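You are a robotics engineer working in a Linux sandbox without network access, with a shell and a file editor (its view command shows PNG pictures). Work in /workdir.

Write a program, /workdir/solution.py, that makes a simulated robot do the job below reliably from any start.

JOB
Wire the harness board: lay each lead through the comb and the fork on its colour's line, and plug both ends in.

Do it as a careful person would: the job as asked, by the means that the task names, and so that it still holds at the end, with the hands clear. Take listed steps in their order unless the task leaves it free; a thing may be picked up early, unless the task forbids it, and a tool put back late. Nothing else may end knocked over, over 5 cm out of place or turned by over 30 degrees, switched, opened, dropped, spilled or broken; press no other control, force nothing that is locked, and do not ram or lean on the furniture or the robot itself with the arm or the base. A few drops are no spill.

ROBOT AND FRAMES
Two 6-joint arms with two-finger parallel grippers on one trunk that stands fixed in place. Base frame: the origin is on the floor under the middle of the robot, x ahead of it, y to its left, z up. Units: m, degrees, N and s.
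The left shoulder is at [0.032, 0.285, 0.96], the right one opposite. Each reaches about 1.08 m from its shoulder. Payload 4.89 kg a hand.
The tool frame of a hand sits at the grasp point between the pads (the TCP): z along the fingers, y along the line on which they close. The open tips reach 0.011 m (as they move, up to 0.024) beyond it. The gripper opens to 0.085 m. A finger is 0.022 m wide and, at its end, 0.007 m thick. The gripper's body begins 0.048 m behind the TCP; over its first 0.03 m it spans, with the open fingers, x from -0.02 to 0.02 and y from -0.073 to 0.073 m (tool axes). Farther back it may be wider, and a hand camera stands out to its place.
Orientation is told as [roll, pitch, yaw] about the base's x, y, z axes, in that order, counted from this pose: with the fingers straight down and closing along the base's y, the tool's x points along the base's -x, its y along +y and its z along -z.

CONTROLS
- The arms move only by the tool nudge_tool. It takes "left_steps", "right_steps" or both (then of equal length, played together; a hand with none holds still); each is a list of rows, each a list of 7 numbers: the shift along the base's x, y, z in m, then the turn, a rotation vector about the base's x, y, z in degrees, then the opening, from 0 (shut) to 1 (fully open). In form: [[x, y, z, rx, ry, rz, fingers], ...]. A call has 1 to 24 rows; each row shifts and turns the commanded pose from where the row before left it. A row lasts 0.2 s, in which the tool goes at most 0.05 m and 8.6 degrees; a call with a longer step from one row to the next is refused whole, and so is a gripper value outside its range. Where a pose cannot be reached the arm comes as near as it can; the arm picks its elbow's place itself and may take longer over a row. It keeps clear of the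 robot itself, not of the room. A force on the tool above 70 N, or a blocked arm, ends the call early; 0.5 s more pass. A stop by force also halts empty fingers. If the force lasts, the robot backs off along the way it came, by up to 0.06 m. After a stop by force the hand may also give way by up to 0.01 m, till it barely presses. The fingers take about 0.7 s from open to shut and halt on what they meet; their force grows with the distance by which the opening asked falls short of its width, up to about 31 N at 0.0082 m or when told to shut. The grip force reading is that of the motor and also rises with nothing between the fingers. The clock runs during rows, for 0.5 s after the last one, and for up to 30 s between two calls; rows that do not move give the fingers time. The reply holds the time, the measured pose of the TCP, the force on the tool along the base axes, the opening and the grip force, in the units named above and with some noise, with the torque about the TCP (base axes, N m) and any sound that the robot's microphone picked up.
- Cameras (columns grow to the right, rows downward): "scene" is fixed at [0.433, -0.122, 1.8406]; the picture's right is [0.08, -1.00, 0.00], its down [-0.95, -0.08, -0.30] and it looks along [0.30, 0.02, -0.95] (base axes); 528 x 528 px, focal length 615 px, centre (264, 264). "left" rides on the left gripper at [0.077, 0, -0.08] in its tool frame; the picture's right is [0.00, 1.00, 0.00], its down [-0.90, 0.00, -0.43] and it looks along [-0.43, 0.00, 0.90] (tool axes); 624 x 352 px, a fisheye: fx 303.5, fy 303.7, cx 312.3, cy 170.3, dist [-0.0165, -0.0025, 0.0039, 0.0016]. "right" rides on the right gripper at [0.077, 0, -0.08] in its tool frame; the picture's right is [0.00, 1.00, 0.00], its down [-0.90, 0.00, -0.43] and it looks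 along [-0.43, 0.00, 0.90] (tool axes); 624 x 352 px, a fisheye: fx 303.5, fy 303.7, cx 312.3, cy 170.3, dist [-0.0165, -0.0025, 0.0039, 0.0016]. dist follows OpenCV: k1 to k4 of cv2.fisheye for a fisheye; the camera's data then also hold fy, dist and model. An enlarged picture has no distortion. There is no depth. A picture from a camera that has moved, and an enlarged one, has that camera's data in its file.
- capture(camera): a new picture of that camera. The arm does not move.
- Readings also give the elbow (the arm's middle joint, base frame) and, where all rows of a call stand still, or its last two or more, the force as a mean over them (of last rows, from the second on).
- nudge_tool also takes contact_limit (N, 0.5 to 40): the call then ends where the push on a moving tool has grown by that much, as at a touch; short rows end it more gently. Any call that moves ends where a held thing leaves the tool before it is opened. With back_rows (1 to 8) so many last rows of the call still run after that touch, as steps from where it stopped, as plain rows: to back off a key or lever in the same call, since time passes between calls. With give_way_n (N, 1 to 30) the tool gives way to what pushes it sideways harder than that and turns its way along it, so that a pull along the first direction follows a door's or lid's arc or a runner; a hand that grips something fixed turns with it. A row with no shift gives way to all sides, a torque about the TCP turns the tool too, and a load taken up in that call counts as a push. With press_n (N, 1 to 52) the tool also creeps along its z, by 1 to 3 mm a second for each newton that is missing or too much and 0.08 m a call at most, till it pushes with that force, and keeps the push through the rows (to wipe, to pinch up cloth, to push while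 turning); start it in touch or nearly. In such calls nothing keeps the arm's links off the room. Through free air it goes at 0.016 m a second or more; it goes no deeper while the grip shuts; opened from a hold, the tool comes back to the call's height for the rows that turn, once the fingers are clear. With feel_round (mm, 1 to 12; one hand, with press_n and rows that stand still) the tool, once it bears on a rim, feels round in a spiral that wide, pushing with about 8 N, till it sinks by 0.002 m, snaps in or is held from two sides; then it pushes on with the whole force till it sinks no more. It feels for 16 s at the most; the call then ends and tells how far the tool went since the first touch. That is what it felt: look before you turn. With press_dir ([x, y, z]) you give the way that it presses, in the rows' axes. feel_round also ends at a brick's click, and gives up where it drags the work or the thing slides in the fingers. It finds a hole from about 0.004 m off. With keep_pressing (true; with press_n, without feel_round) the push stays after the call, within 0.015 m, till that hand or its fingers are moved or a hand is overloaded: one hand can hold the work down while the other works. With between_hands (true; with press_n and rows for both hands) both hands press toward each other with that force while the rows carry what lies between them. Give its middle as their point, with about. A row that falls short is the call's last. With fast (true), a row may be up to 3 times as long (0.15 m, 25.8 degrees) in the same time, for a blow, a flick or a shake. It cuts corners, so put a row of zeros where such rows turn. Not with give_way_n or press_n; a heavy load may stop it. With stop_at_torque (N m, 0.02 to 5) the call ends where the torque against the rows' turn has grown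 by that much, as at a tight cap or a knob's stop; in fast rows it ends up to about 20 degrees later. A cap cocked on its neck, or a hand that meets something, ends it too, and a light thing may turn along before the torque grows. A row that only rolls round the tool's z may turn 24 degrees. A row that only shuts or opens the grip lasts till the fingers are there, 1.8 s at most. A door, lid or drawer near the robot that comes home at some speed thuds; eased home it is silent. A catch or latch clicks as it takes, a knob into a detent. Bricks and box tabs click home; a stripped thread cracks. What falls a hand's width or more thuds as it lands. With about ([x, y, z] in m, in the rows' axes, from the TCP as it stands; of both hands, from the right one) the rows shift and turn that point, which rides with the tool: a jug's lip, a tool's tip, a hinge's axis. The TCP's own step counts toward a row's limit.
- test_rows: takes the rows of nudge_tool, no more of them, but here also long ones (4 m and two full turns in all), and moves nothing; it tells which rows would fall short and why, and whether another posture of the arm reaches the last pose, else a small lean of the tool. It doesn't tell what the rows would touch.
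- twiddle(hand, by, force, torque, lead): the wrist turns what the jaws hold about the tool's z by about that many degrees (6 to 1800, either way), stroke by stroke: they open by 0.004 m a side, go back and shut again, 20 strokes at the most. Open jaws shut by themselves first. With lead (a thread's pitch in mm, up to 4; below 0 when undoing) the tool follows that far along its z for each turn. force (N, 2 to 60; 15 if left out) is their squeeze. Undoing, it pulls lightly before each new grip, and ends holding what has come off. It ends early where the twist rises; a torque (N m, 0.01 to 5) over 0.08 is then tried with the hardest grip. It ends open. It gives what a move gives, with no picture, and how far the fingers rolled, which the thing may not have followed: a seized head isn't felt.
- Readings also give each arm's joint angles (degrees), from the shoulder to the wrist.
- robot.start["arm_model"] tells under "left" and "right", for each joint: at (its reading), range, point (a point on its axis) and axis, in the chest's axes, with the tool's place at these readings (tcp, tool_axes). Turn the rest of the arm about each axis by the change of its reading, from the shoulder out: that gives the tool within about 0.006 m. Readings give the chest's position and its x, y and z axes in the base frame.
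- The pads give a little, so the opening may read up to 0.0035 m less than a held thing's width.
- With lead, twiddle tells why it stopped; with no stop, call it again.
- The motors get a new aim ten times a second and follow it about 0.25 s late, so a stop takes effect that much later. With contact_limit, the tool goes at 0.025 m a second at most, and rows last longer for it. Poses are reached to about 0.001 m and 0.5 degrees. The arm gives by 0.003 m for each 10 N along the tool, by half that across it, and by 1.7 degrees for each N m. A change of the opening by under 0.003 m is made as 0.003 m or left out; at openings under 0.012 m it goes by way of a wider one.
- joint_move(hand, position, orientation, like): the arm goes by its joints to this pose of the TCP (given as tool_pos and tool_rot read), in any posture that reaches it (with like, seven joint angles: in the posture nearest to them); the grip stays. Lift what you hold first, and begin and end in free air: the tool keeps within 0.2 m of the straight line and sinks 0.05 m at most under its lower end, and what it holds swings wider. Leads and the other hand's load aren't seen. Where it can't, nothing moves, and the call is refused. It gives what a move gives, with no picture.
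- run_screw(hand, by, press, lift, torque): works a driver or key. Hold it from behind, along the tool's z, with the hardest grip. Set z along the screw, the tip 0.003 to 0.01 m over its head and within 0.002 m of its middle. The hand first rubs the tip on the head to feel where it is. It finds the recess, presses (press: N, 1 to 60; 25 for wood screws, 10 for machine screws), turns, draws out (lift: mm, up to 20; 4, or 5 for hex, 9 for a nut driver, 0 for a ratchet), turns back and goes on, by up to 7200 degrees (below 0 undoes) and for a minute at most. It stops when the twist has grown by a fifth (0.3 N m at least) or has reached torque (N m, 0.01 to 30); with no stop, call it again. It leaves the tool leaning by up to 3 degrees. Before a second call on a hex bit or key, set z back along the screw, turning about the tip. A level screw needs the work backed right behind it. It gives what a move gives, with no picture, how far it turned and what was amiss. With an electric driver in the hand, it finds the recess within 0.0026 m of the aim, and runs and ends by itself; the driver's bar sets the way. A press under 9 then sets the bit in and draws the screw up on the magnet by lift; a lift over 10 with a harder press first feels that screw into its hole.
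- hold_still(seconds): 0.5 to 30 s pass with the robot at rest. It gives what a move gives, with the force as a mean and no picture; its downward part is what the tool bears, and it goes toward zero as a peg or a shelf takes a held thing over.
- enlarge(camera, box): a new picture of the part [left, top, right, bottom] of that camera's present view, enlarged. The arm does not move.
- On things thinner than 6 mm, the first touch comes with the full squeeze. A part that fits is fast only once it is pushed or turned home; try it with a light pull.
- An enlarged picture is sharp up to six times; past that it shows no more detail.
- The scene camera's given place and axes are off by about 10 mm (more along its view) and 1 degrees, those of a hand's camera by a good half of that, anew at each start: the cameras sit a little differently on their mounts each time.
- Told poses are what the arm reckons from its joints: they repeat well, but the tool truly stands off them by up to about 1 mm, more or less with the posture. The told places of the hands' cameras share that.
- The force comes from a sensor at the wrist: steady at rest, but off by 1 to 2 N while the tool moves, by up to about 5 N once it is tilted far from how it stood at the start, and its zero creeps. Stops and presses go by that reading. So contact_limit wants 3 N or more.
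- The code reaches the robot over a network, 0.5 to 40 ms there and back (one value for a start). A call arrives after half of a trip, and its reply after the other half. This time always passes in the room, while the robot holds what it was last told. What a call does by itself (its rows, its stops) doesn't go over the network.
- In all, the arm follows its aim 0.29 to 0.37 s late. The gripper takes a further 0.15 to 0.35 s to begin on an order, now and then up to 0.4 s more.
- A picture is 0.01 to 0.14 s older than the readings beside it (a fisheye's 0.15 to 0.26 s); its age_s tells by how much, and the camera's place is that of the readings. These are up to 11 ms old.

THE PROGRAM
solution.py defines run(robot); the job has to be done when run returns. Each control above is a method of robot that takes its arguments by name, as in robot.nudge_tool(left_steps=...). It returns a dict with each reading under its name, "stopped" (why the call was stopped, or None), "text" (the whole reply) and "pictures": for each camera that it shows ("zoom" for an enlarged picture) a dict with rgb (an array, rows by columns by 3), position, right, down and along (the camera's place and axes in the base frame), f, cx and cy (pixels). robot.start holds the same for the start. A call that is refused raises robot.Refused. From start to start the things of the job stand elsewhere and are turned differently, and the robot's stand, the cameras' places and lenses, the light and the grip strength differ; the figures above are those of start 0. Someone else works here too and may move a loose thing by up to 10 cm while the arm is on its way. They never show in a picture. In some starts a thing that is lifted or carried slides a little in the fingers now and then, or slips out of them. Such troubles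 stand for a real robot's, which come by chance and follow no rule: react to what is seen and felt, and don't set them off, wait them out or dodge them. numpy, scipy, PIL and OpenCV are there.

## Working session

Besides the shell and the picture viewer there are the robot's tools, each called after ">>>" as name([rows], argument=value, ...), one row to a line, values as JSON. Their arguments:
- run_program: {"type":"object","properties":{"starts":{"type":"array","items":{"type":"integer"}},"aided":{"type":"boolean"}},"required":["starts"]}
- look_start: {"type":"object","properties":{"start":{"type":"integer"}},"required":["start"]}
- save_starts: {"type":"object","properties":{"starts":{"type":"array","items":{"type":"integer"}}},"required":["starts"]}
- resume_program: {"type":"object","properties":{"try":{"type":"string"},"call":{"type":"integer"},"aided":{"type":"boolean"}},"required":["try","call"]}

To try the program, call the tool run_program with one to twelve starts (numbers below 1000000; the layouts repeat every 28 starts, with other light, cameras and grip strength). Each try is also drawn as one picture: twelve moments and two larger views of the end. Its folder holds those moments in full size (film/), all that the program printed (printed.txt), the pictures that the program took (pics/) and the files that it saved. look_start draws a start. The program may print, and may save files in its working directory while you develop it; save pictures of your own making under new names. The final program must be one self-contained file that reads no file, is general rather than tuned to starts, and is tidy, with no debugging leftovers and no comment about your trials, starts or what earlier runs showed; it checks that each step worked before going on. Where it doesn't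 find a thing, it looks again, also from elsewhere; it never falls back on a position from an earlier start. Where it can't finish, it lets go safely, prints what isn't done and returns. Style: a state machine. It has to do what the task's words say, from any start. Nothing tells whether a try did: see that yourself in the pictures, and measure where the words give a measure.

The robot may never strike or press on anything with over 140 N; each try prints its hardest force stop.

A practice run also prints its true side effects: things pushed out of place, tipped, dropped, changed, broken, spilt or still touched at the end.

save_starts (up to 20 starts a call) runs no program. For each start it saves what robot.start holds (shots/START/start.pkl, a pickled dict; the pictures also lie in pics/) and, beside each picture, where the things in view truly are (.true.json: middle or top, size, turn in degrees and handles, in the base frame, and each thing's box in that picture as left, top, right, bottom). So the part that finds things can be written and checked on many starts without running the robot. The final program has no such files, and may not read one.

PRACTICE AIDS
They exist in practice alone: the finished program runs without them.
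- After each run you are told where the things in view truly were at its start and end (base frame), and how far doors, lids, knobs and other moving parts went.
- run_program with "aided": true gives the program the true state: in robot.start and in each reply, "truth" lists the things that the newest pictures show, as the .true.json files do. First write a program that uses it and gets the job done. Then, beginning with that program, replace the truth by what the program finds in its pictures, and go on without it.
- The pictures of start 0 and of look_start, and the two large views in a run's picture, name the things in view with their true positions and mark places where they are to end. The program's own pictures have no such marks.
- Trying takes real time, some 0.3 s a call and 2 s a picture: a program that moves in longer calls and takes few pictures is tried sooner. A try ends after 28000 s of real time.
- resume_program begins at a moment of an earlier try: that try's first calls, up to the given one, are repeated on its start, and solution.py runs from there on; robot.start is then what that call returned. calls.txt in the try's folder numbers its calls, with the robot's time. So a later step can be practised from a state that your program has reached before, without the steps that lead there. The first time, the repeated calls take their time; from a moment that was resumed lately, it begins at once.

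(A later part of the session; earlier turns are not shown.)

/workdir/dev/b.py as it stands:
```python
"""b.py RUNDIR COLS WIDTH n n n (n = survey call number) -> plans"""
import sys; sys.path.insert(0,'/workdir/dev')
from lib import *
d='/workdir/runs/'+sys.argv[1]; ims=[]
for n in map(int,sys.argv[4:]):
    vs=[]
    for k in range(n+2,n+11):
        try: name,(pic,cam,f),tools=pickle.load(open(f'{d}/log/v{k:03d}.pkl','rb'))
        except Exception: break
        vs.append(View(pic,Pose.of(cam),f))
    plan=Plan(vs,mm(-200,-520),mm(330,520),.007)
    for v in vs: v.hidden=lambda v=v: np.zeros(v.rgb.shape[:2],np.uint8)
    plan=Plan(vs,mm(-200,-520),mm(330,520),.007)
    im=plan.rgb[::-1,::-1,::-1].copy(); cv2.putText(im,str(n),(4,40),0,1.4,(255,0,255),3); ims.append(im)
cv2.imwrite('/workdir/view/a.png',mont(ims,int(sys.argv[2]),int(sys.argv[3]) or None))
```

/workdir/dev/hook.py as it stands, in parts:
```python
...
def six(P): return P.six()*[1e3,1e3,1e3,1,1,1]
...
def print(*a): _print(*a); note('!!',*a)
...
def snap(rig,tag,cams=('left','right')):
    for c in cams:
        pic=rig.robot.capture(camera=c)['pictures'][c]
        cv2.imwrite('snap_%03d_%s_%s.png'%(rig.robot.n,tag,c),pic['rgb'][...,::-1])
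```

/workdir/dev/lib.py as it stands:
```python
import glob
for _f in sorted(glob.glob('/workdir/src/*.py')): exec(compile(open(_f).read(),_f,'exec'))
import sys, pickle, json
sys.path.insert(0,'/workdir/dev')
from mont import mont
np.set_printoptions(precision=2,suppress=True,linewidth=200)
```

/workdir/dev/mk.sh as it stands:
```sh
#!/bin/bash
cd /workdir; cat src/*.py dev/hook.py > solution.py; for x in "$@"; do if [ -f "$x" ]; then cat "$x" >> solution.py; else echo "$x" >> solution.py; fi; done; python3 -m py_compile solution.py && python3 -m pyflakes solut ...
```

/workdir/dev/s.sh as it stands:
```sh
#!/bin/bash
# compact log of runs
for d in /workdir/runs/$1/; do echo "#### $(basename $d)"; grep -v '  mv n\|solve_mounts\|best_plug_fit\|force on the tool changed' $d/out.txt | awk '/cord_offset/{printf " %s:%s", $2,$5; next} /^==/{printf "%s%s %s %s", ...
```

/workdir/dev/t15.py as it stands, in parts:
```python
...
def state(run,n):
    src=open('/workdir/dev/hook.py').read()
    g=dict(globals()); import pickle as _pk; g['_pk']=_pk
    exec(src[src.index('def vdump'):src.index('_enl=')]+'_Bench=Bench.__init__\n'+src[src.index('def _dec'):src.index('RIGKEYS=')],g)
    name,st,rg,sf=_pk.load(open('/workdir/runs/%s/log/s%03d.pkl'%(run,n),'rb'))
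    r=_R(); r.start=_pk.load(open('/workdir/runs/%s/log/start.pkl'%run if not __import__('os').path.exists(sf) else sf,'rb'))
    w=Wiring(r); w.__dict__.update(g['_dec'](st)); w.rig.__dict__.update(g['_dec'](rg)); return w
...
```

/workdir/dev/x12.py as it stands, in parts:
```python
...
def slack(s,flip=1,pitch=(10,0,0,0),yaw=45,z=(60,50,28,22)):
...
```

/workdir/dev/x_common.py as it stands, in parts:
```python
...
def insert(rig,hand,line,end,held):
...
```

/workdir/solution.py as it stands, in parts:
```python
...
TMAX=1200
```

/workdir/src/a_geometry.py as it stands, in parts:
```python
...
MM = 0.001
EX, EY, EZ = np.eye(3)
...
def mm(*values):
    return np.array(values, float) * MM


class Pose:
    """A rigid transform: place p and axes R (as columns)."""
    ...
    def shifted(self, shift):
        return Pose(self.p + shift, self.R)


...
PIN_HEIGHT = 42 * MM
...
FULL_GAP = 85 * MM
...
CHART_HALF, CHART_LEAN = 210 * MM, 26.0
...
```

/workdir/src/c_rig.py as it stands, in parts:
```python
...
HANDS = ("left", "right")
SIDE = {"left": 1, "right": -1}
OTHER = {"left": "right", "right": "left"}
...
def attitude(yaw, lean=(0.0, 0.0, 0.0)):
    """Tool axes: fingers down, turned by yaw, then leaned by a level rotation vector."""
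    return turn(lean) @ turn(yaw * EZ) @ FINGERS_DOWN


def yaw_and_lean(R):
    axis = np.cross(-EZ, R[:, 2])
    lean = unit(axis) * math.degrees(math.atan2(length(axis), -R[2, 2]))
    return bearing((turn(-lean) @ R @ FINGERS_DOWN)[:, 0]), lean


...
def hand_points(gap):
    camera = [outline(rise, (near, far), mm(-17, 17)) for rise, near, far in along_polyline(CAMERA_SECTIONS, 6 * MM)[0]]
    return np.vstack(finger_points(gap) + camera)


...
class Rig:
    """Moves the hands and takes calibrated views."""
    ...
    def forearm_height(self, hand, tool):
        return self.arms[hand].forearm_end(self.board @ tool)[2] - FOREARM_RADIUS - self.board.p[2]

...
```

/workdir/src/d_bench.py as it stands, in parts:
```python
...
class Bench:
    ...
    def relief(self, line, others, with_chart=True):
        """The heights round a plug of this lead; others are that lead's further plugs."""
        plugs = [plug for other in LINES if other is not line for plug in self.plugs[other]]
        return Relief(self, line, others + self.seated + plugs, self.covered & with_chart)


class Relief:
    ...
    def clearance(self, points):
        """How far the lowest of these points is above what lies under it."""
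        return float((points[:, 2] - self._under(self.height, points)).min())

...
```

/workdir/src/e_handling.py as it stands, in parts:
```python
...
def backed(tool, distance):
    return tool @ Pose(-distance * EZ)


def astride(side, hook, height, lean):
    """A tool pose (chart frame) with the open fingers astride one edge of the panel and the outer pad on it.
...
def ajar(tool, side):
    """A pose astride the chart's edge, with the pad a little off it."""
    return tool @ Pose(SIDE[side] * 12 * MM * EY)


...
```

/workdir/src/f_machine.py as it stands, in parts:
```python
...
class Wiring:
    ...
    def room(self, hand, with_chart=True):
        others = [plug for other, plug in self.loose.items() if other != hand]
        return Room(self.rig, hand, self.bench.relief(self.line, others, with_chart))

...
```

```bash
cd /workdir && awk '/== n300/,/== n306/' runs/032_start24/out.txt | cut -c1-170;  awk '/== n332/,/== n338/' runs/032_start24/out.txt | cut -c1-170; awk '/== n380/,/== n386/' runs/032_start24/out.txt | cut -c1-170; bash dev/s.sh 032_start41 | cut -c1-330; grep bench runs/032_start41/out.txt | cut -c1-200
```

```text
== n300 t396 tug blue
       mv n301 l [-18.4 182.5  41.9] err [-0.4  0.5 -0.1] F [ 0.2 -0.5  1.1] gap 18.0
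     n302 stopped in row 6 (left hand): the force on the tool changed by as much as was asked; the c | None
       mv n302 l [-17.2 182.4  24.5] err [0.8 0.4 0.5] F [ 0.2 -0.6  1.6] gap 18.0
       mv n303 l [-17.1 182.3  24.5] err [ 0.1 -0.1  0. ] F [ 0.2 -0.4  1.4] gap 3.6
     n304 stopped in row 5 (left hand): the force on the tool changed by as much as was asked; the c | None
       mv n304 l [-21.3 179.9  29.5] err [131.7  56.2   9.5] F [0.1 2.8 1.1] gap 3.6
       mv n305 l [-20.4 177.4  29.6] err [ 0.9 -2.5  0.1] F [-0.1 -0.2  1.3] gap 17.6
       mv n306 l [-20.8 177.7  85.2] err [-0.4  0.3  0.2] F [ 0.7 -0.5  0.2] gap 17.6
== n306 t409 survey blue
== n332 t427 tug blue
       mv n333 l [-19.9 179.7  43.2] err [ 0.1 -0.3  1.2] F [ 0.7 -0.8  0.9] gap 17.6
       mv n334 l [-20.2 179.4  24.3] err [-0.2 -0.6  0.3] F [ 0.2 -1.1  1.4] gap 17.6
       mv n335 l [-20.3 179.3  24.4] err [-0.1 -0.1  0.1] F [ 0.2 -1.1  0.5] gap 3.6
     n336 stopped in row 4 (left hand): the force on the tool changed by as much as was asked; the c | None
       mv n336 l [-23.  176.5  29.7] err [128.2  42.3   9.7] F [0.2 2.2 0.4] gap 3.6
       mv n337 l [-22.3 174.7  29.5] err [ 0.7 -1.8 -0.2] F [ 0.  -0.6  0.5] gap 17.6
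       mv n338 l [-22.5 174.7  84.7] err [-0.2  0.  -0.3] F [ 0.4 -0.5  0.2] gap 17.6
== n338 t441 survey blue
== n380 t472 tug blue
       mv n381 l [-18.5 180.3  41.3] err [ 1.5  0.3 -0.7] F [ 0.6 -0.7  1. ] gap 17.6
       mv n382 l [-20.7 180.2  24.5] err [-0.7  0.2  0.5] F [ 0.6 -1.4  2.1] gap 17.6
       mv n383 l [-20.8 180.2  24.6] err [-0.1 -0.   0.1] F [ 0.4 -0.9  1.2] gap 3.6
     n384 stopped in row 4 (left hand): the force on the tool changed by as much as was asked; the c | pop
       mv n384 l [-22.5 175.1  28.3] err [127.2  40.8   8.3] F [ 1.  -4.4  0.8] gap 3.6
       mv n385 l [-22.4 175.6  28.3] err [0.1 0.5 0. ] F [ 0.4 -0.8  0.5] gap 17.6
       mv n386 l [-22.2 176.2  84. ] err [ 0.2  0.6 -1. ] F [ 0.1 -0.9  0.5] gap 17.6
== n386 t486 survey blue
#### 032_start41
 | n0 t0 find_board | n2 t2 calibrate
n14 t16 survey | n24 t20 look green | n27 t24 relocate | n34 t37 look green | n37 t40 relocate | n44 t53 look green | n47 t56 grasp | n51 t64 carry | n55 t72 plug_junction | n62 t81 lay_comb n65:-3.0 n67:-2.8 | n67 t86 lay_fork n69:4.6 n71:-3.7 n73:0.7 | n73 t91 lay_slack n77:3.3 n79:3.2 n77:3.2 n79:3.2 n77:3.9 n79:3.2 n77:3.9 n
n86 t111 survey | n96 t115 look yellow | n99 t120 relocate
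!! yellow: the fingers have missed a plug
 | n102 t127 recover
n108 t133 survey | n118 t137 look yellow | n121 t142 relocate | n128 t155 look yellow
n130 t158 survey | n140 t162 look blue | n143 t168 relocate | n150 t182 look blue
n152 t186 survey | n162 t190 look blue | n165 t195 grasp | n169 t202 carry | n173 t211 plug_junction | n180 t220 lay_comb n183:5.8 n185:0.2 n187:1.6 | n187 t227 lay_fork n189:-3.8 n191:-0.2 n193:-0.5 | n193 t233 lay_slack n197:-3.1 n199:-2.8 n197:-3.2 n199:-3.0 n197:1.4 n199:1.6 n197:2.2 n199:1.9 | n199 t243 plug_holder
n206 t252 survey | n216 t256 look red | n219 t261 grasp | n223 t268 carry | n227 t276 plug_junction | n234 t286 lay_comb n237:14.7 n239:1.6 n241:3.0 | n241 t292 lay_fork n243:-6.6 n245:3.0 n247:-3.9 | n247 t298 lay_slack n251:-1.5 n253:-2.8 n251:-1.9 n253:-1.9 n251:-1.8 n253:-2.1 n251:-3.0 n253:-3.0 | n253 t308 plug_holder
n260 t318 survey | n270 t321 look yellow | n273 t326 relocate
!! yellow: a plug lies where it cannot be taken
 | n273 t326 recover
n276 t329 survey | n286 t333 tug
n294 t360 survey | n304 t364 look yellow | n307 t369 grasp | n311 t376 carry | n315 t385 plug_junction | n322 t394 lay_comb n325:-0.8 n327:-0.3 | n327 t399 lay_fork n329:-3.5 n331:-1.4 | n331 t404 lay_slack n335:3.0 n337:2.8 n335:3.0 n337:2.8 n335:2.8 n337:2.9 n335:2.6 n337:2.8 | n337 t414 plug_holder
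n344 t423 survey | n354 t427 inspect n356:-3.2 n358:-3.1 n356:0.2 n358:-3.1 n356:2.5 n358:1.5 n356:-0.8 n358:-0.0 n356:-3.2 n358:-3.1 n356:-3.2 n358:-3.2 n356:-1.1 n358:-1.4 n356:-1.9 n358:-3.8 n356:2.7 n358:2.6 n356:2.7 n358:2.6 n356:1.1 n358:2.1 n356:-0.4 n358:-0.5 n356:2.7 n358:2.9 n356:2.7 n358:3.0 n356:0.4 n358:1.4 n356:-1.
!! All four leads are wired.

end n359 t436 cpu 27

   bench {'red': ([[165, 246, 90], [164, -243, -90]], 1.0), 'blue': ([[82, 405, 105], [226, -118, -45]], 0.3), 'yellow': ([[106, 265, 90], [121, -301, -87]], 0.0), 'green': ([[-112, 265, 90], [-104, -
   bench {'red': ([[165, 246, 90], [164, -244, -90]], 1.0), 'blue': ([[82, 404, 105], [226, -118, -45]], 0.3), 'yellow': ([[106, 265, 90], [121, -301, -87]], 0.0)} chart [258.   51.5  -3.6] []
   bench {'red': ([[165, 246, 90], [164, -244, -90]], 1.0), 'blue': ([[82, 404, 105], [226, -118, -45]], 0.3), 'yellow': ([[106, 272, 87], [121, -293, -87]], 0.0)} chart [258.   51.5  -3.6] []
   bench {'red': ([[165, 246, 90], [164, -244, -90]], 1.0), 'blue': ([[82, 404, 105], [226, -118, -45]], 0.0), 'yellow': ([[82, 227, 93], [125, -334, -81]], 0.0)} chart [258.   51.5  -3.6] []
   bench {'red': ([[165, 246, 90], [164, -244, -90]], 0.0), 'blue': ([[80, 420, 111], [130, -136, -84]], 0.0), 'yellow': ([[82, 228, 93], [125, -334, -81]], 0.0)} chart [258.   51.5  -3.6] []
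   bench {'red': ([[165, 246, 90], [164, -244, -90]], 0.0), 'yellow': ([[82, 228, 93], [125, -334, -81]], 0.0)} chart [258.   51.5  -3.6] []
   bench {'yellow': ([[85, 233, 90], [124, -330, -84]], 0.0)} chart [258.   51.5  -3.6] []
   bench {'yellow': ([[85, 233, 90], [124, -330, -84]], 0.0)} chart [258.   51.5  -3.6] []
   bench {'yellow': ([[130, 226, 93], [122, -337, -84]], 0.0)} chart [258.   51.5  -3.6] []
   bench {} chart [258.   51.5  -3.6] []
```

```bash
cd /workdir && cat > dev/t18.py <<'EOF'
import sys; sys.path.insert(0,'/workdir/dev')
from t15 import *
np.set_printoptions(precision=3,suppress=True,linewidth=200)
for run in sys.argv[1:]:
    w=state(run,14); st=w.rig.robot.start
    print(run,st['chest position'],st['chest axes'],w.rig.board.six())
    for h in HANDS:
        a=w.rig.arms[h]; 
        lim=[max(x for x in range(-300,300,2) if min(w.rig.slack(h,Pose(mm(x,y*SIDE[h],z),attitude(90*SIDE[h]))) for z in (13,63))>5*MM) for y in (100,200,300,400)]
        print('  ',h,a.shoulder,round(a.offset,3),round(a.wrist_link,3),round(a.tool,3),round(a.span,3),lim)
EOF
python3 dev/t18.py 032_start24 032_start41 032_start38 032_start56 032_start3; for s in 38 49 56 57 58 60; do bash dev/s.sh 032_start$s | sed 's/ n[0-9]*:[-0-9.None]*//g; s/n[0-9]* t[0-9]* //g; s/ | / /g' | tr '\n' '/' | cut -c1-1200; echo; done
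```

```text
032_start24 [-0.0, -0.0001, 0.96] [[1.0, 0.0, 0.0], [0.0, 1.0, 0.0], [0.0, 0.0, 1.0]] [ 0.828 -0.05   0.752 -0.     0.    -0.013]
   left [0.06 0.42 0.96] -0.134 0.1 0.242 0.817 [68, 106, 130, 144]
   right [ 0.06 -0.42  0.96] 0.134 0.1 0.242 0.817 [106, 130, 144, 146]
032_start41 [-0.0, -0.0001, 0.9599] [[1.0, -0.0002, 0.0], [0.0002, 1.0, 0.0], [0.0, 0.0, 1.0]] [0.778 0.    0.751 0.    0.    0.064]
   left [0.06 0.42 0.96] -0.134 0.1 0.242 0.817 [140, 170, 190, 196]
   right [ 0.06 -0.42  0.96] 0.134 0.1 0.242 0.817 [138, 170, 188, 196]
032_start38 [-0.0, -0.0, 0.96] [[1.0, -0.0002, 0.0], [0.0002, 1.0, 0.0], [0.0, 0.0, 1.0]] [ 0.829  0.     0.751 -0.    -0.     0.009]
   left [0.06 0.42 0.96] -0.134 0.1 0.242 0.817 [88, 120, 138, 146]
   right [ 0.06 -0.42  0.96] 0.134 0.1 0.242 0.817 [88, 120, 138, 146]
032_start56 [0.0, 0.0001, 0.9601] [[1.0, -0.0002, 0.0], [0.0002, 1.0, 0.0], [0.0, 0.0, 1.0]] [ 0.778 -0.049  0.752 -0.     0.     0.035]
   left [0.06 0.42 0.96] -0.134 0.1 0.242 0.817 [120, 156, 182, 194]
   right [ 0.06 -0.42  0.96] 0.134 0.1 0.242 0.817 [156, 180, 194, 196]
032_start3 [-0.0002, 0.0, 0.9599] [[1.0, -0.0002, 0.0], [0.0002, 1.0, 0.0], [0.0, 0.0, 1.0]] [ 0.828 -0.05   0.752  0.     0.     0.045]
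   left [0.06 0.42 0.96] -0.134 0.1 0.242 0.817 [70, 106, 132, 144]
   right [ 0.06 -0.42  0.96] 0.134 0.1 0.242 0.817 [106, 132, 144, 146]
#### 032_start38/ find_board calibrate/survey look green grasp carry plug_junction lay_comb lay_fork lay_slack plug_holder/survey look yellow relocate look yellow grasp carry plug_junction lay_comb lay_fork lay_slack plug_holder/survey look red relocate look red/survey look red relocate look red grasp carry plug_junction lay_comb lay_fork lay_slack plug_holder/survey look blue relocate look blue relocate look blue/survey look blue grasp carry plug_junction lay_comb lay_fork lay_slack plug_holder/survey inspect/!! All four leads are wired.//end cpu 25//

#### 032_start49/ find_board calibrate/survey look green grasp carry plug_junction lay_comb lay_fork lay_slack plug_holder/survey look yellow relocate look yellow grasp carry plug_junction lay_comb lay_fork lay_slack plug_holder/survey look blue relocate look blue/survey look blue relocate look blue grasp carry plug_junction lay_comb lay_fork lay_slack plug_holder/survey look red relocate look red grasp carry plug_junction lay_comb lay_fork lay_slack plug_holder/survey inspect/!! All four leads are wired.//end cpu 21//

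#### 032_start56/ find_board calibrate/survey look green grasp carry plug_junction lay_comb lay_fork lay_slack plug_holder/survey look red relocate look red grasp carry plug_junction lay_comb lay_fork lay_slack plug_holder/survey look yellow relocate look yellow relocate look yellow grasp carry plug_junction lay_comb lay_fork lay_slack plug_holder/survey look blue relocate look blue relocate look blue grasp carry plug_junction lay_comb lay_fork lay_slack plug_holder/survey inspect/!! All four leads are wired.//end cpu 19//

#### 032_start57/ find_board calibrate/survey look green grasp carry plug_junction lay_comb lay_fork lay_slack plug_holder/survey look yellow grasp carry plug_junction lay_comb lay_fork lay_slack plug_holder/survey look red grasp carry plug_junction lay_comb lay_fork lay_slack plug_holder/survey look blue relocate look blue grasp carry plug_junction lay_comb lay_fork lay_slack plug_holder/survey inspect/!! All four leads are wired.//end cpu 18//

#### 032_start58/ find_board calibrate/survey look green relocate look green relocate look green grasp carry plug_junction lay_comb lay_fork lay_slack plug_holder/survey look yellow relocate look yellow relocate look yellow/survey look yellow grasp carry plug_junction lay_comb lay_fork lay_slack plug_holder/survey look red grasp carry plug_junction lay_comb lay_fork lay_slack plug_holder/survey look blue relocate look blue relocate look blue grasp carry plug_junction lay_comb lay_fork lay_slack plug_holder/survey inspect/!! All four leads are wired.//end cpu 22//

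#### 032_start60/ find_board calibrate/survey look green grasp carry plug_junction lay_comb lay_fork lay_slack plug_holder/survey look yellow relocate look yellow grasp carry plug_junction lay_comb lay_fork lay_slack plug_holder/survey look blue relocate look blue grasp carry plug_junction lay_comb lay_fork lay_slack plug_holder/survey look red relocate look red relocate look red grasp carry plug_junction lay_comb lay_fork lay_slack plug_holder/survey inspect/!! All four leads are wired.//end cpu 19//
```

```bash
cd /workdir && awk '/draw_out/{f=1} f' runs/032_start5/out.txt | cut -c1-170 | head -60; bash dev/s.sh 032_start3 | sed 's/ n[0-9]*:[-0-9.None]*//g' | cut -c1-300 | grep -v '^$'; grep bench runs/032_start3/out.txt | cut -c1-200 | tail -12
```

```text
== n220 t282 draw_out blue
       mv n221 r [ 168.5 -181.2   34.9] err [ 0.5 -0.6  0.3] F [ 0.2 -0.4  0.4] gap 24.8
       mv n222 r [ 167.5 -178.9   17. ] err [-0.2 -0.5  0.3] F [ 0.2 -0.   0.3] gap 24.8
       mv n223 r [ 167.5 -178.9   17.1] err [-0.  -0.   0.1] F [0.  0.1 0.9] gap 17.9
       mv n224 l [104.  -60.7  98.1] err [-1.1 -0.1 -0.5] F [1.1 1.8 0.6] gap 85.2
       mv n225 l [145.2 -55.7  40.2] err [ 0.3 -0.2 -1.1] F [1.  1.2 0.3] gap 85.2
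       mv n226 r [ 167.5 -178.6   24.1] err [ 0.   0.3 -0.9] F [0.1 0.6 0.1] gap 17.9
       mv n227 r [ 167.6 -188.2   25.1] err [0.1 0.7 0.1] F [-0.4  3.2 -0.2] gap 17.9
       mv n228 r [ 167.1 -195.7   25. ] err [-0.4  3.2 -0. ] F [-0.3  8.7 -0.9] gap 17.9
       mv n229 r [ 167.3 -205.1   25.5] err [-0.2  3.8  0.5] F [ 0.4  9.9 -0.1] gap 17.9
       mv n230 r [ 167.7 -214.9   25.4] err [0.3 4.  0.4] F [ 1.2 10.8 -0.6] gap 17.9
       mv n231 r [ 167.6 -222.7   25.5] err [0.2 6.2 0.5] F [ 2.4 15.6 -0.5] gap 17.9
       mv n232 r [ 167.4 -230.6   26. ] err [-0.1  8.3  1. ] F [ 2.7 20.3 -0.4] gap 17.9
       mv n233 r [ 168.  -240.8   26.2] err [0.5 8.1 1.2] F [ 0.7 18.  -0.4] gap 18.5
       mv n234 r [ 168.2 -248.4   26.2] err [ 0.7 10.5  1.2] F [ 3.4 25.5  0.1] gap 17.9
       mv n235 r [ 167.8 -256.3   26.2] err [ 0.3 12.6  1.2] F [-1.  26.7  0.5] gap 17.9
       mv n236 r [ 168.  -264.    26.3] err [ 0.5 14.9  1.3] F [ 4.2 32.4  1.9] gap 18.5
       mv n237 r [ 167.8 -277.3   25.9] err [ 0.3 11.6  0.9] F [ 2.3 27.7  1. ] gap 18.9
       mv n238 r [ 167.5 -285.7   26.1] err [-0.  13.2  1.1] F [ 2.7 32.3  1.5] gap 18.5
       mv n239 r [ 168.1 -296.    25.9] err [ 0.6 12.9  0.9] F [ 2.9 30.5  1.2] gap 18.9
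       mv n240 r [ 167.7 -304.5   25.8] err [ 0.2 14.4  0.8] F [ 3.1 32.6  1.2] gap 18.5
       mv n241 r [ 167.9 -317.7   26. ] err [ 0.5 11.2  1. ] F [ 2.  27.3  0.6] gap 18.9
       mv n242 r [ 168.2 -325.3   25.6] err [ 0.7 13.6  0.6] F [-0.9 30.1  2.1] gap 18.5
       mv n243 r [ 168.  -337.    25.9] err [ 0.5 11.9  0.9] F [ 2.2 28.6  0.8] gap 18.5
       mv n244 r [ 167.9 -347.6   25.7] err [ 0.4 11.3  0.7] F [ 1.9 26.9  0.8] gap 18.9
       mv n245 r [ 168.  -356.9   25.5] err [ 0.5 12.   0.5] F [ 2.  27.9  1. ] gap 18.5
       mv n246 r [ 167.3 -372.3   24.9] err [-0.2  6.6 -0.1] F [-1.7 16.7  0.1] gap 17.9
     n247 stopped in row 4 (right hand): the held thing left the tool; the commanded pose is now the | None
       mv n247 r [ 168.1 -388.4   25.4] err [0.6 0.5 0.4] F [ 0.1  0.2 -0.2] gap 0.0
       mv n248 r [ 168.1 -388.4   25.3] err [ 0.  -0.6 -0.1] F [0.3 0.4 0.3] gap 0.0
       mv n249 r [ 168.2 -387.4   18.7] err [0.1 1.  0.4] F [0.5 0.3 0.2] gap 0.0
       mv n250 r [ 168.2 -387.4   18.6] err [ 0.   0.  -0.1] F [0.4 0.6 0.2] gap 26.0
       mv n251 r [ 168.3 -391.1   84.8] err [-0.4 -0.5 -0.2] F [ 0.4 -0.  -0.5] gap 26.0
       mv n252 l [107.6 -72.4 138.2] err [ 0.3 -0.2  0.4] F [1.3 2.1 0.2] gap 85.2
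!! blue: the cord has not come out of the chart's foot
== n252 t348 recover blue
== n252 t348 survey blue
       mv n254 l [-398.8  549.   299.5] err [-0.2 -1.3 -0. ] F [0.  0.1 0.2] gap 25.2 r [-398.7 -449.7  298.3] err [ 1.  -0.  -1.2] F [ 0.5 -0.1 -0.2] gap 26.0
   bench {'blue': ([[205, 220, 93], [138, -316, -69]], 0.0)} chart [278.5  26.  -43.9] ['blue']
== n263 t355 look blue
       mv n264 r [ 138.3 -316.4   80. ] err [-0.   0.1  0. ] F [-0.  -0.   0.1] gap 26.0
     best_plug_fit n265 [ 138.2 -316.1   -5.1   -0.7    1.1 -158.7] share 0.89
== n265 t360 unsnag blue
       mv n266 r [ 125.7 -115.    98.3] err [-0.2 -0.5 -0.3] F [-1.6  0.  -0.3] gap 85.2
       mv n267 r [ 166.4 -118.4   40.8] err [ 0.5 -1.1 -0.5] F [-1.5 -0.1 -0.6] gap 85.2
       mv n268 r [147.5 -76.1  41.9] err [0.1 0.3 0.6] F [-1.7 -0.9 -0.7] gap 85.2
       mv n269 r [105.6 -80.5 138.4] err [-0.3  0.6 -0.8] F [-1.6 -0.1 -0.9] gap 85.2
== n269 t374 survey blue
       mv n270 l [-398.6  551.1  299.5] err [0.  0.8 0. ] F [1.  0.1 0.4] gap 25.2 r [-400.1 -448.7  298.9] err [-0.4  1.  -0.6] F [ 0.1  0.4 -0.3] gap 24.8
   bench {} chart [103.5 173.    0.4] []
       mv n280 l [ 95.8 400.1 299. ] err [-0.1  0.1  0. ] F [ 0.5 -0.2  0.4] gap 25.2
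       mv n282 l [ 50.9  23.2 279.4] err [-0.1  0.2  1.1] F [ 0.8 -0.2 -0.5] gap 25.2
       mv n284 r [  96.1 -400.4  299.1] err [ 0.1 -0.4  0.1] F [ 0.1 -0.  -0.2] gap 24.8
       mv n286 l [-203.8  399.7  298.8] err [ 0.3 -0.3 -0.2] F [ 0.2 -0.   0.8] gap 25.2
       mv n288 l [-204.2    0.2  299. ] err [-0.2  0.2  0. ] F [0.6 0.2 0.5] gap 25.2
       mv n290 r [-204.4 -400.3  298.6] err [-0.4 -0.3 -0.4] F [0.6 0.3 0. ] gap 24.8
       mv n292 l [-399.1  549.8  300. ] err [-0.5 -0.5  0.5] F [ 0.8 -0.1  0.6] gap 25.2 r [-399.5 -448.9  300.1] err [0.2 0.8 0.6] F [ 0.4 -0.3  0.3] gap 24.8
   bench {} chart [103.5 171.   -0.6] []
== n292 t402 restore_chart 
!! board: the chart is out of reach
#### 032_start3
 | n0 t0 find_board | n2 t3 calibrate
n14 t16 survey | n24 t20 look green | n27 t26 relocate | n34 t39 look green | n37 t42 grasp | n41 t49 carry | n45 t57 plug_junction | n52 t66 lay_comb | n57 t72 lay_fork | n63 t77 lay_slack | n69 t88 plug_holder
n76 t97 survey | n86 t100 look yellow | n89 t106 relocate | n96 t119 look yellow
n98 t122 survey | n108 t127 look yellow | n111 t132 grasp | n115 t139 carry | n119 t148 plug_junction | n126 t157 lay_comb | n131 t162 lay_fork | n135 t166 lay_slack | n141 t177 plug_holder
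n148 t186 survey | n158 t190 look red | n160 t196 unsnag
n167 t208 survey | n177 t212 look red
!! red: the lead has been moved
 | n179 t217 recover
n182 t220 survey | n192 t224 look blue | n197 t232 relocate | n204 t245 look blue | n207 t248 relocate
!! blue: something is in the fingers' way
 | n209 t253 recover
n215 t259 survey | n225 t263 look red
!! red: the lead has been moved
 | n227 t268 recover
n230 t271 survey | n240 t275 look blue | n243 t280 relocate
!! blue: something is in the fingers' way
 | n245 t287 recover
n251 t292 survey | n261 t296 look red
!! red: the lead has been moved
 | n263 t301 recover
n266 t304 survey | n276 t308 look red
!! red: the lead has been moved
 | n278 t314 recover
n281 t316 survey | n291 t320 look red
!! red: the lead has been moved
 | n293 t326 recover
n296 t328 survey | n306 t332 look red
!! red: the lead has been moved
 | n308 t338 recover
ABORT
   bench {'red': ([[255, 290, 81], [152, -178, -84]], 0.0), 'blue': ([[181, 267, 84], [189, -289, -108]], 1.0), 'yellow': ([[125, 253, 90], [145, -312, -87]], 0.0), 'green': ([[-105, 177, 90], [-115, 
   bench {'red': ([[255, 290, 81], [152, -178, -84]], 0.0), 'blue': ([[181, 267, 84], [189, -289, -108]], 1.0), 'yellow': ([[125, 253, 93], [145, -312, -87]], 0.0)} chart [227.5   9.5   1.2] ['red']
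   bench {'red': ([[255, 290, 81], [151, -179, -87]], 0.6), 'blue': ([[181, 267, 84], [189, -289, -108]], 1.6), 'yellow': ([[82, 216, 93], [146, -340, -84]], 0.0)} chart [227.5   9.    1.2] ['red']
   bench {'red': ([[255, 290, 81], [151, -179, -87]], 0.0), 'blue': ([[181, 267, 84], [189, -289, -108]], 1.0)} chart [227.5   9.    1.2] ['red']
   bench {'red': ([[134, 304, 99], [150, -186, -81]], 0.0), 'blue': ([[123, 265, 87], [190, -290, -99]], 1.0)} chart [176.5  14.5  14.3] ['red']
   bench {'red': ([[134, 304, 99], [150, -186, -81]], 0.0), 'blue': ([[123, 265, 90], [190, -290, -99]], 1.0)} chart [176.5  14.5  14.3] ['red']
   bench {'red': ([[134, 300, 102], [140, -184, -78]], 0.0), 'blue': ([[124, 262, 123], [133, -283, -114]], 1.0)} chart [176.   14.   14.5] ['red']
   bench {'red': ([[134, 300, 102], [140, -184, -78]], 0.0), 'blue': ([[124, 262, 123], [133, -283, -114]], 1.0)} chart [176.   14.   14.5] ['red']
   bench {'red': ([[134, 300, 102], [140, -184, -78]], 0.0), 'blue': ([[123, 262, 123], [133, -283, -114]], 2.0)} chart [176.5  14.5  14.3] ['red']
   bench {'red': ([[134, 300, 102], [140, -184, -78]], 0.0), 'blue': ([[123, 261, 123], [133, -283, -114]], 2.0)} chart [176.   14.   14.5] ['red']
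   bench {'red': ([[134, 300, 102], [140, -184, -78]], 0.0), 'blue': ([[123, 262, 123], [133, -283, -114]], 2.0)} chart [176.   14.   14.5] ['red']
   bench {'red': ([[134, 300, 102], [140, -184, -78]], 0.0), 'blue': ([[123, 262, 123], [133, -283, -114]], 2.0)} chart [176.5  14.5  14.3] ['red']
```

```bash
cd /workdir && python3 dev/b.py 032_start5 2 800 208 252 269; cp view/a.png view/b.png; python3 dev/b.py 032_start3 2 800 148 167 215; python3 - <<'EOF'
import cv2,numpy as np
a=cv2.imread('/workdir/view/b.png'); b=cv2.imread('/workdir/view/a.png'); cv2.imwrite('/workdir/view/a.png',np.vstack([a,b]))
EOF
grep -n "survey" runs/032_start5/out.txt | head -12
```

```text
12:== n14 t16 survey 
74:== n68 t85 survey green
132:== n118 t151 survey yellow
194:== n172 t220 survey red
210:== n191 t243 survey blue
221:== n208 t273 survey blue
264:== n252 t348 survey blue
275:== n269 t374 survey blue
289:== n292 t402 survey 
303:== n315 t427 survey 
317:== n338 t453 survey 
331:== n361 t478 survey 
```

View /workdir/view/a.png

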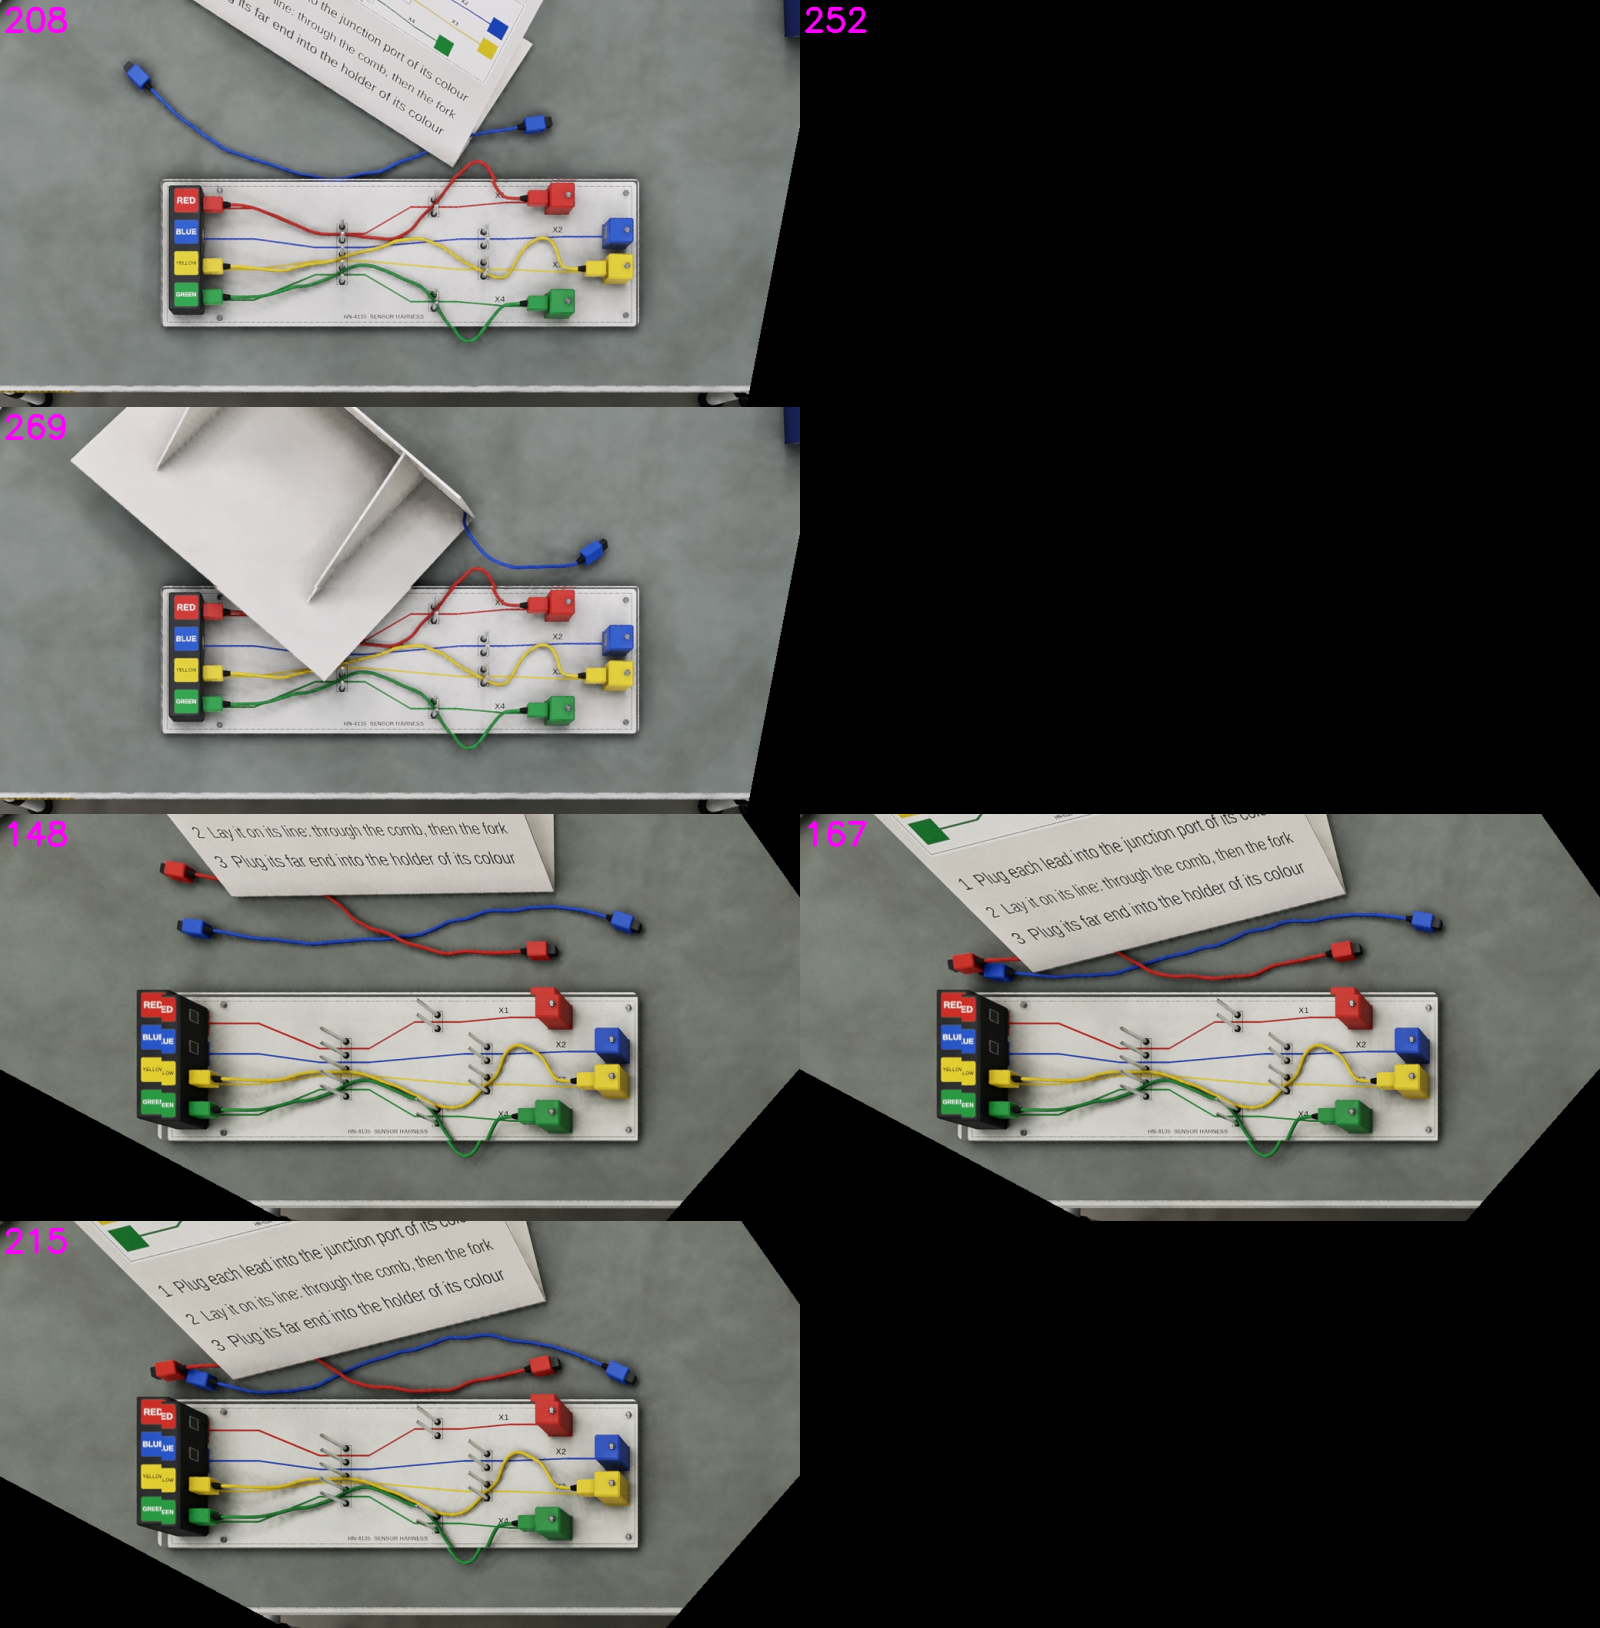

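```bash
cd /workdir && cat > dev/t19.py <<'EOF'
import sys; sys.path.insert(0,'/workdir/dev')
from t15 import *
for run,n,side in (('032_start5',220,'right'),('028_start3',290,'left')):
    w=state(run,n); hand=OTHER[side]; room=w.room(hand,with_chart=False); chart=w.bench.chart
    print(run,(chart(SIDE[side]*CHART_HALF*EY)*1e3).round())
    for hook in (20,30,40,55):
      for lean in (15,25,35,45,50):
        row=''
        for h in (20,25,30,35,40,50,65):
            t=ajar(chart@astride(side,hook,h*MM,lean),side).shifted(-3*MM*EZ)
            yaw,l=yaw_and_lean(t.R)
            sl=min(w.rig.slack(hand,p) for p in (t,backed(t,.05)))
            row+='  %s%s%s%4.0f/%3.0f'%('Y' if abs(yaw)>135 else ' ','F' if w.rig.forearm_height(hand,t)<PIN_HEIGHT else ' ','*' if sl>0 and room.relief.clearance(t(hand_points(FULL_GAP)))>0 else ' ',sl*1e3,room.relief.clearance(t(hand_points(FULL_GAP)))*1e3)
        print(hook,lean,row)
EOF
python3 dev/t19.py
```

```text
032_start5 [114. -70. -12.]
20 15       -11/-49      -14/-44      -16/-39      -19/-34      -21/-29      -26/-10      -34/ 25
20 25        19/-49       16/-44       14/-39       12/-25        9/-20    *   5/  1       -3/ 23
20 35        41/-43       39/-35       37/-30       35/-18       33/-10    *  29/  5    *  22/ 20
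20 45    F   55/-33   F   53/-28       52/-20       50/-15       48/-10       44/ -3    *  38/ 16
20 50    F   58/-38   F   57/-33   F   55/-28   F   53/-23   F   52/-18       48/-11    *  43/  7
30 15       -11/-53      -14/-48      -16/-43      -19/-28      -21/-23      -27/  7      -34/ 26
30 25        15/-43       13/-38       11/-22        9/-17        6/-12    *   1/  5       -6/ 25
30 35        35/-36       33/-27       31/-22       29/-17       27/ -7    *  23/  3    *  16/ 23
30 45    F   47/-33   F   45/-28       43/-23       41/-15       39/-10       36/ -6    *  30/  9
30 50    F   49/-41   F   47/-36   F   45/-31   F   44/-26   F   42/-21       38/-13    *  33/  2
40 15       -13/-56      -16/-41      -18/-36      -21/-19      -23/ -6      -28/  4      -36/ 23
40 25        10/-35        7/-30        5/-25        3/-13        0/ -8       -4/  7      -12/ 24
40 35        26/-35       24/-25       22/-20       20/-15       18/-10    *  14/  5    *   7/ 25
40 45    F   35/-33       33/-28       31/-23       30/-18       28/-13       24/ -3    *  18/ 16
40 50    F   36/-43   F   34/-38   F   32/-33   F   31/-28   F   29/-23       25/-11    *  20/  6
55 15       -20/-39      -22/-34      -25/-21      -27/-16      -30/-11      -35/  3      -43/ 18
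55 25        -3/-33       -6/-28       -8/-23      -10/-12      -13/ -7      -17/  4      -25/ 19
55 35         8/-34        6/-29        4/-24        2/-22       -0/-17       -5/ -7      -12/  8
55 45        13/-54       11/-49        9/-44        7/-39        5/-35        1/-26       -5/-11
55 50    F   12/-64   F   11/-59   F    9/-54   F    7/-48        5/-46        2/-36       -4/-21
028_start3 [114.  67. -12.]
20 15        -5/-15       -7/-10      -10/ -5      -12/ -0      -15/  5      -20/ 15      -28/ 30
20 25        26/-15       24/-10       22/ -5       20/ -0    *  17/  5    *  12/ 15    *   5/ 30
20 35        50/-14       48/ -9       46/ -4    *  44/  1    *  42/  6    *  38/ 16    *  31/ 31
20 45    F   65/-28   F   63/-23       62/-17       60/-12       58/ -7    *  54/  2    *  48/ 17
20 50    F   69/-38   F   67/-32   F   66/-27   F   64/-22   F   62/-17       59/ -8    *  53/  7
30 15        -4/-19       -6/-14       -8/ -9      -11/ -4      -14/  1      -19/ 11      -27/ 26
30 25        25/-18       23/-13       21/ -8       18/ -3    *  16/  2    *  11/ 12    *   4/ 27
30 35        46/-17       44/-12       42/ -7       40/ -2    *  38/  3    *  34/ 13    *  27/ 28
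30 45    F   59/-30   F   57/-25       56/-20       54/-15       52/-10       48/ -0    *  42/ 15
30 50    F   62/-41   F   60/-36   F   59/-31   F   57/-26   F   55/-21       52/-11    *  46/  4
40 15        -4/-22       -7/-17       -9/-12      -12/ -7      -14/ -2      -19/  8      -27/ 23
40 25        21/-21       19/-16       16/-11       14/ -6       12/ -1    *   7/  9       -0/ 24
40 35        39/-33       37/-28       35/-23       33/-18       31/-13       27/ -4    *  20/ 15
40 45    F   50/-52   F   48/-47       46/-42       44/-34       42/-33       39/-23       33/ -7
40 50    F   51/-61   F   49/-56   F   48/-49   F   46/-48   F   44/-43       41/-33       35/-16
55 15        -9/-39      -11/-34      -14/-19      -16/-12      -19/ -7      -24/  3      -32/ 18
55 25        10/-29        8/-21        6/-16        4/-11        1/ -6       -4/  4      -11/ 19
55 35        24/-38       22/-33       20/-27       18/-22       15/-17       11/ -7    *   4/  7
55 45    F   30/-56       28/-50       26/-45       25/-40       23/-35       19/-21       13/ -9
55 50    F   30/-64   F   28/-59   F   27/-54   F   25/-49   F   23/-44       19/-36       14/-17
```

```bash
cd /workdir && cat > dev/x14.py <<'EOF'
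ABORT=100; TMAX=5000
_mv3=Rig.move
def _m(s,paths,gaps=None,**k):
    if not ON[0]: return _mv3(s,paths,gaps,**k)
    n=len(next(iter(paths.values())))
    for i in range(n):
        r=_mv3(s,{h:[p[i]] for h,p in paths.items()},gaps,**k); snap(s,'d',tuple(paths))
        if r: return r
Rig.move=_m
ON=[False]
def STOP(name,w):
    ON[0]=name=='unsnag'
    return name=='survey'
RESUME=('032_start5',263)
EOF
bash dev/mk.sh dev/x14.py
```

```text
(no output)
```

>>> resume_program(try="032_start5", call=263)

```text
start 5: the program ran to its end; ended at 380 s after 24 calls; force stops 0; side effects: none; picture: runs/033_start5/film.png
truly, at the start (base frame, m): sensor lead middle [0.943, -0.073, 0.743]; lead plug middle [0.942, 0.171, 0.747], turned 0.0 degrees; lead plug middle [0.944, -0.318, 0.747], turned -180.0 degrees; sensor lead middle [1.002, -0.056, 0.745]; lead plug middle [0.98, 0.225, 0.747], turned 5.0 degrees; lead plug middle [1.028, -0.335, 0.748], turned 178.0 degrees; sensor lead middle [0.898, 0.051, 0.743]; lead plug middle [0.878, 0.333, 0.747], turned 4.0 degrees; lead plug middle [0.918, -0.23, 0.747], turned -176.0 degrees; sensor lead middle [0.652, 0.053, 0.743]; lead plug middle [0.653, 0.298, 0.747], turned 0.0 degrees; lead plug middle [0.651, -0.191, 0.747], turned 180.0 degrees
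truly, at the end (base frame, m): sensor lead middle [0.834, -0.032, 0.759]; lead plug middle [0.838, 0.192, 0.772], turned 0.0 degrees; lead plug middle [0.846, -0.227, 0.772], turned -180.0 degrees; sensor lead middle [0.964, -0.092, 0.753]; lead plug middle [0.987, 0.145, 0.747], turned 21.0 degrees; lead plug middle [0.918, -0.316, 0.751], turned -147.0 degrees; sensor lead middle [0.772, -0.073, 0.758]; lead plug middle [0.758, 0.192, 0.772], turned 0.0 degrees; lead plug middle [0.755, -0.302, 0.772], turned 180.0 degrees; sensor lead middle [0.721, -0.031, 0.758]; lead plug middle [0.718, 0.192, 0.772], turned 0.0 degrees; lead plug middle [0.71, -0.227, 0.772], turned -180.0 degrees; wiring chart middle [0.978, 0.121, 0.799], turned -134.0 degrees
```

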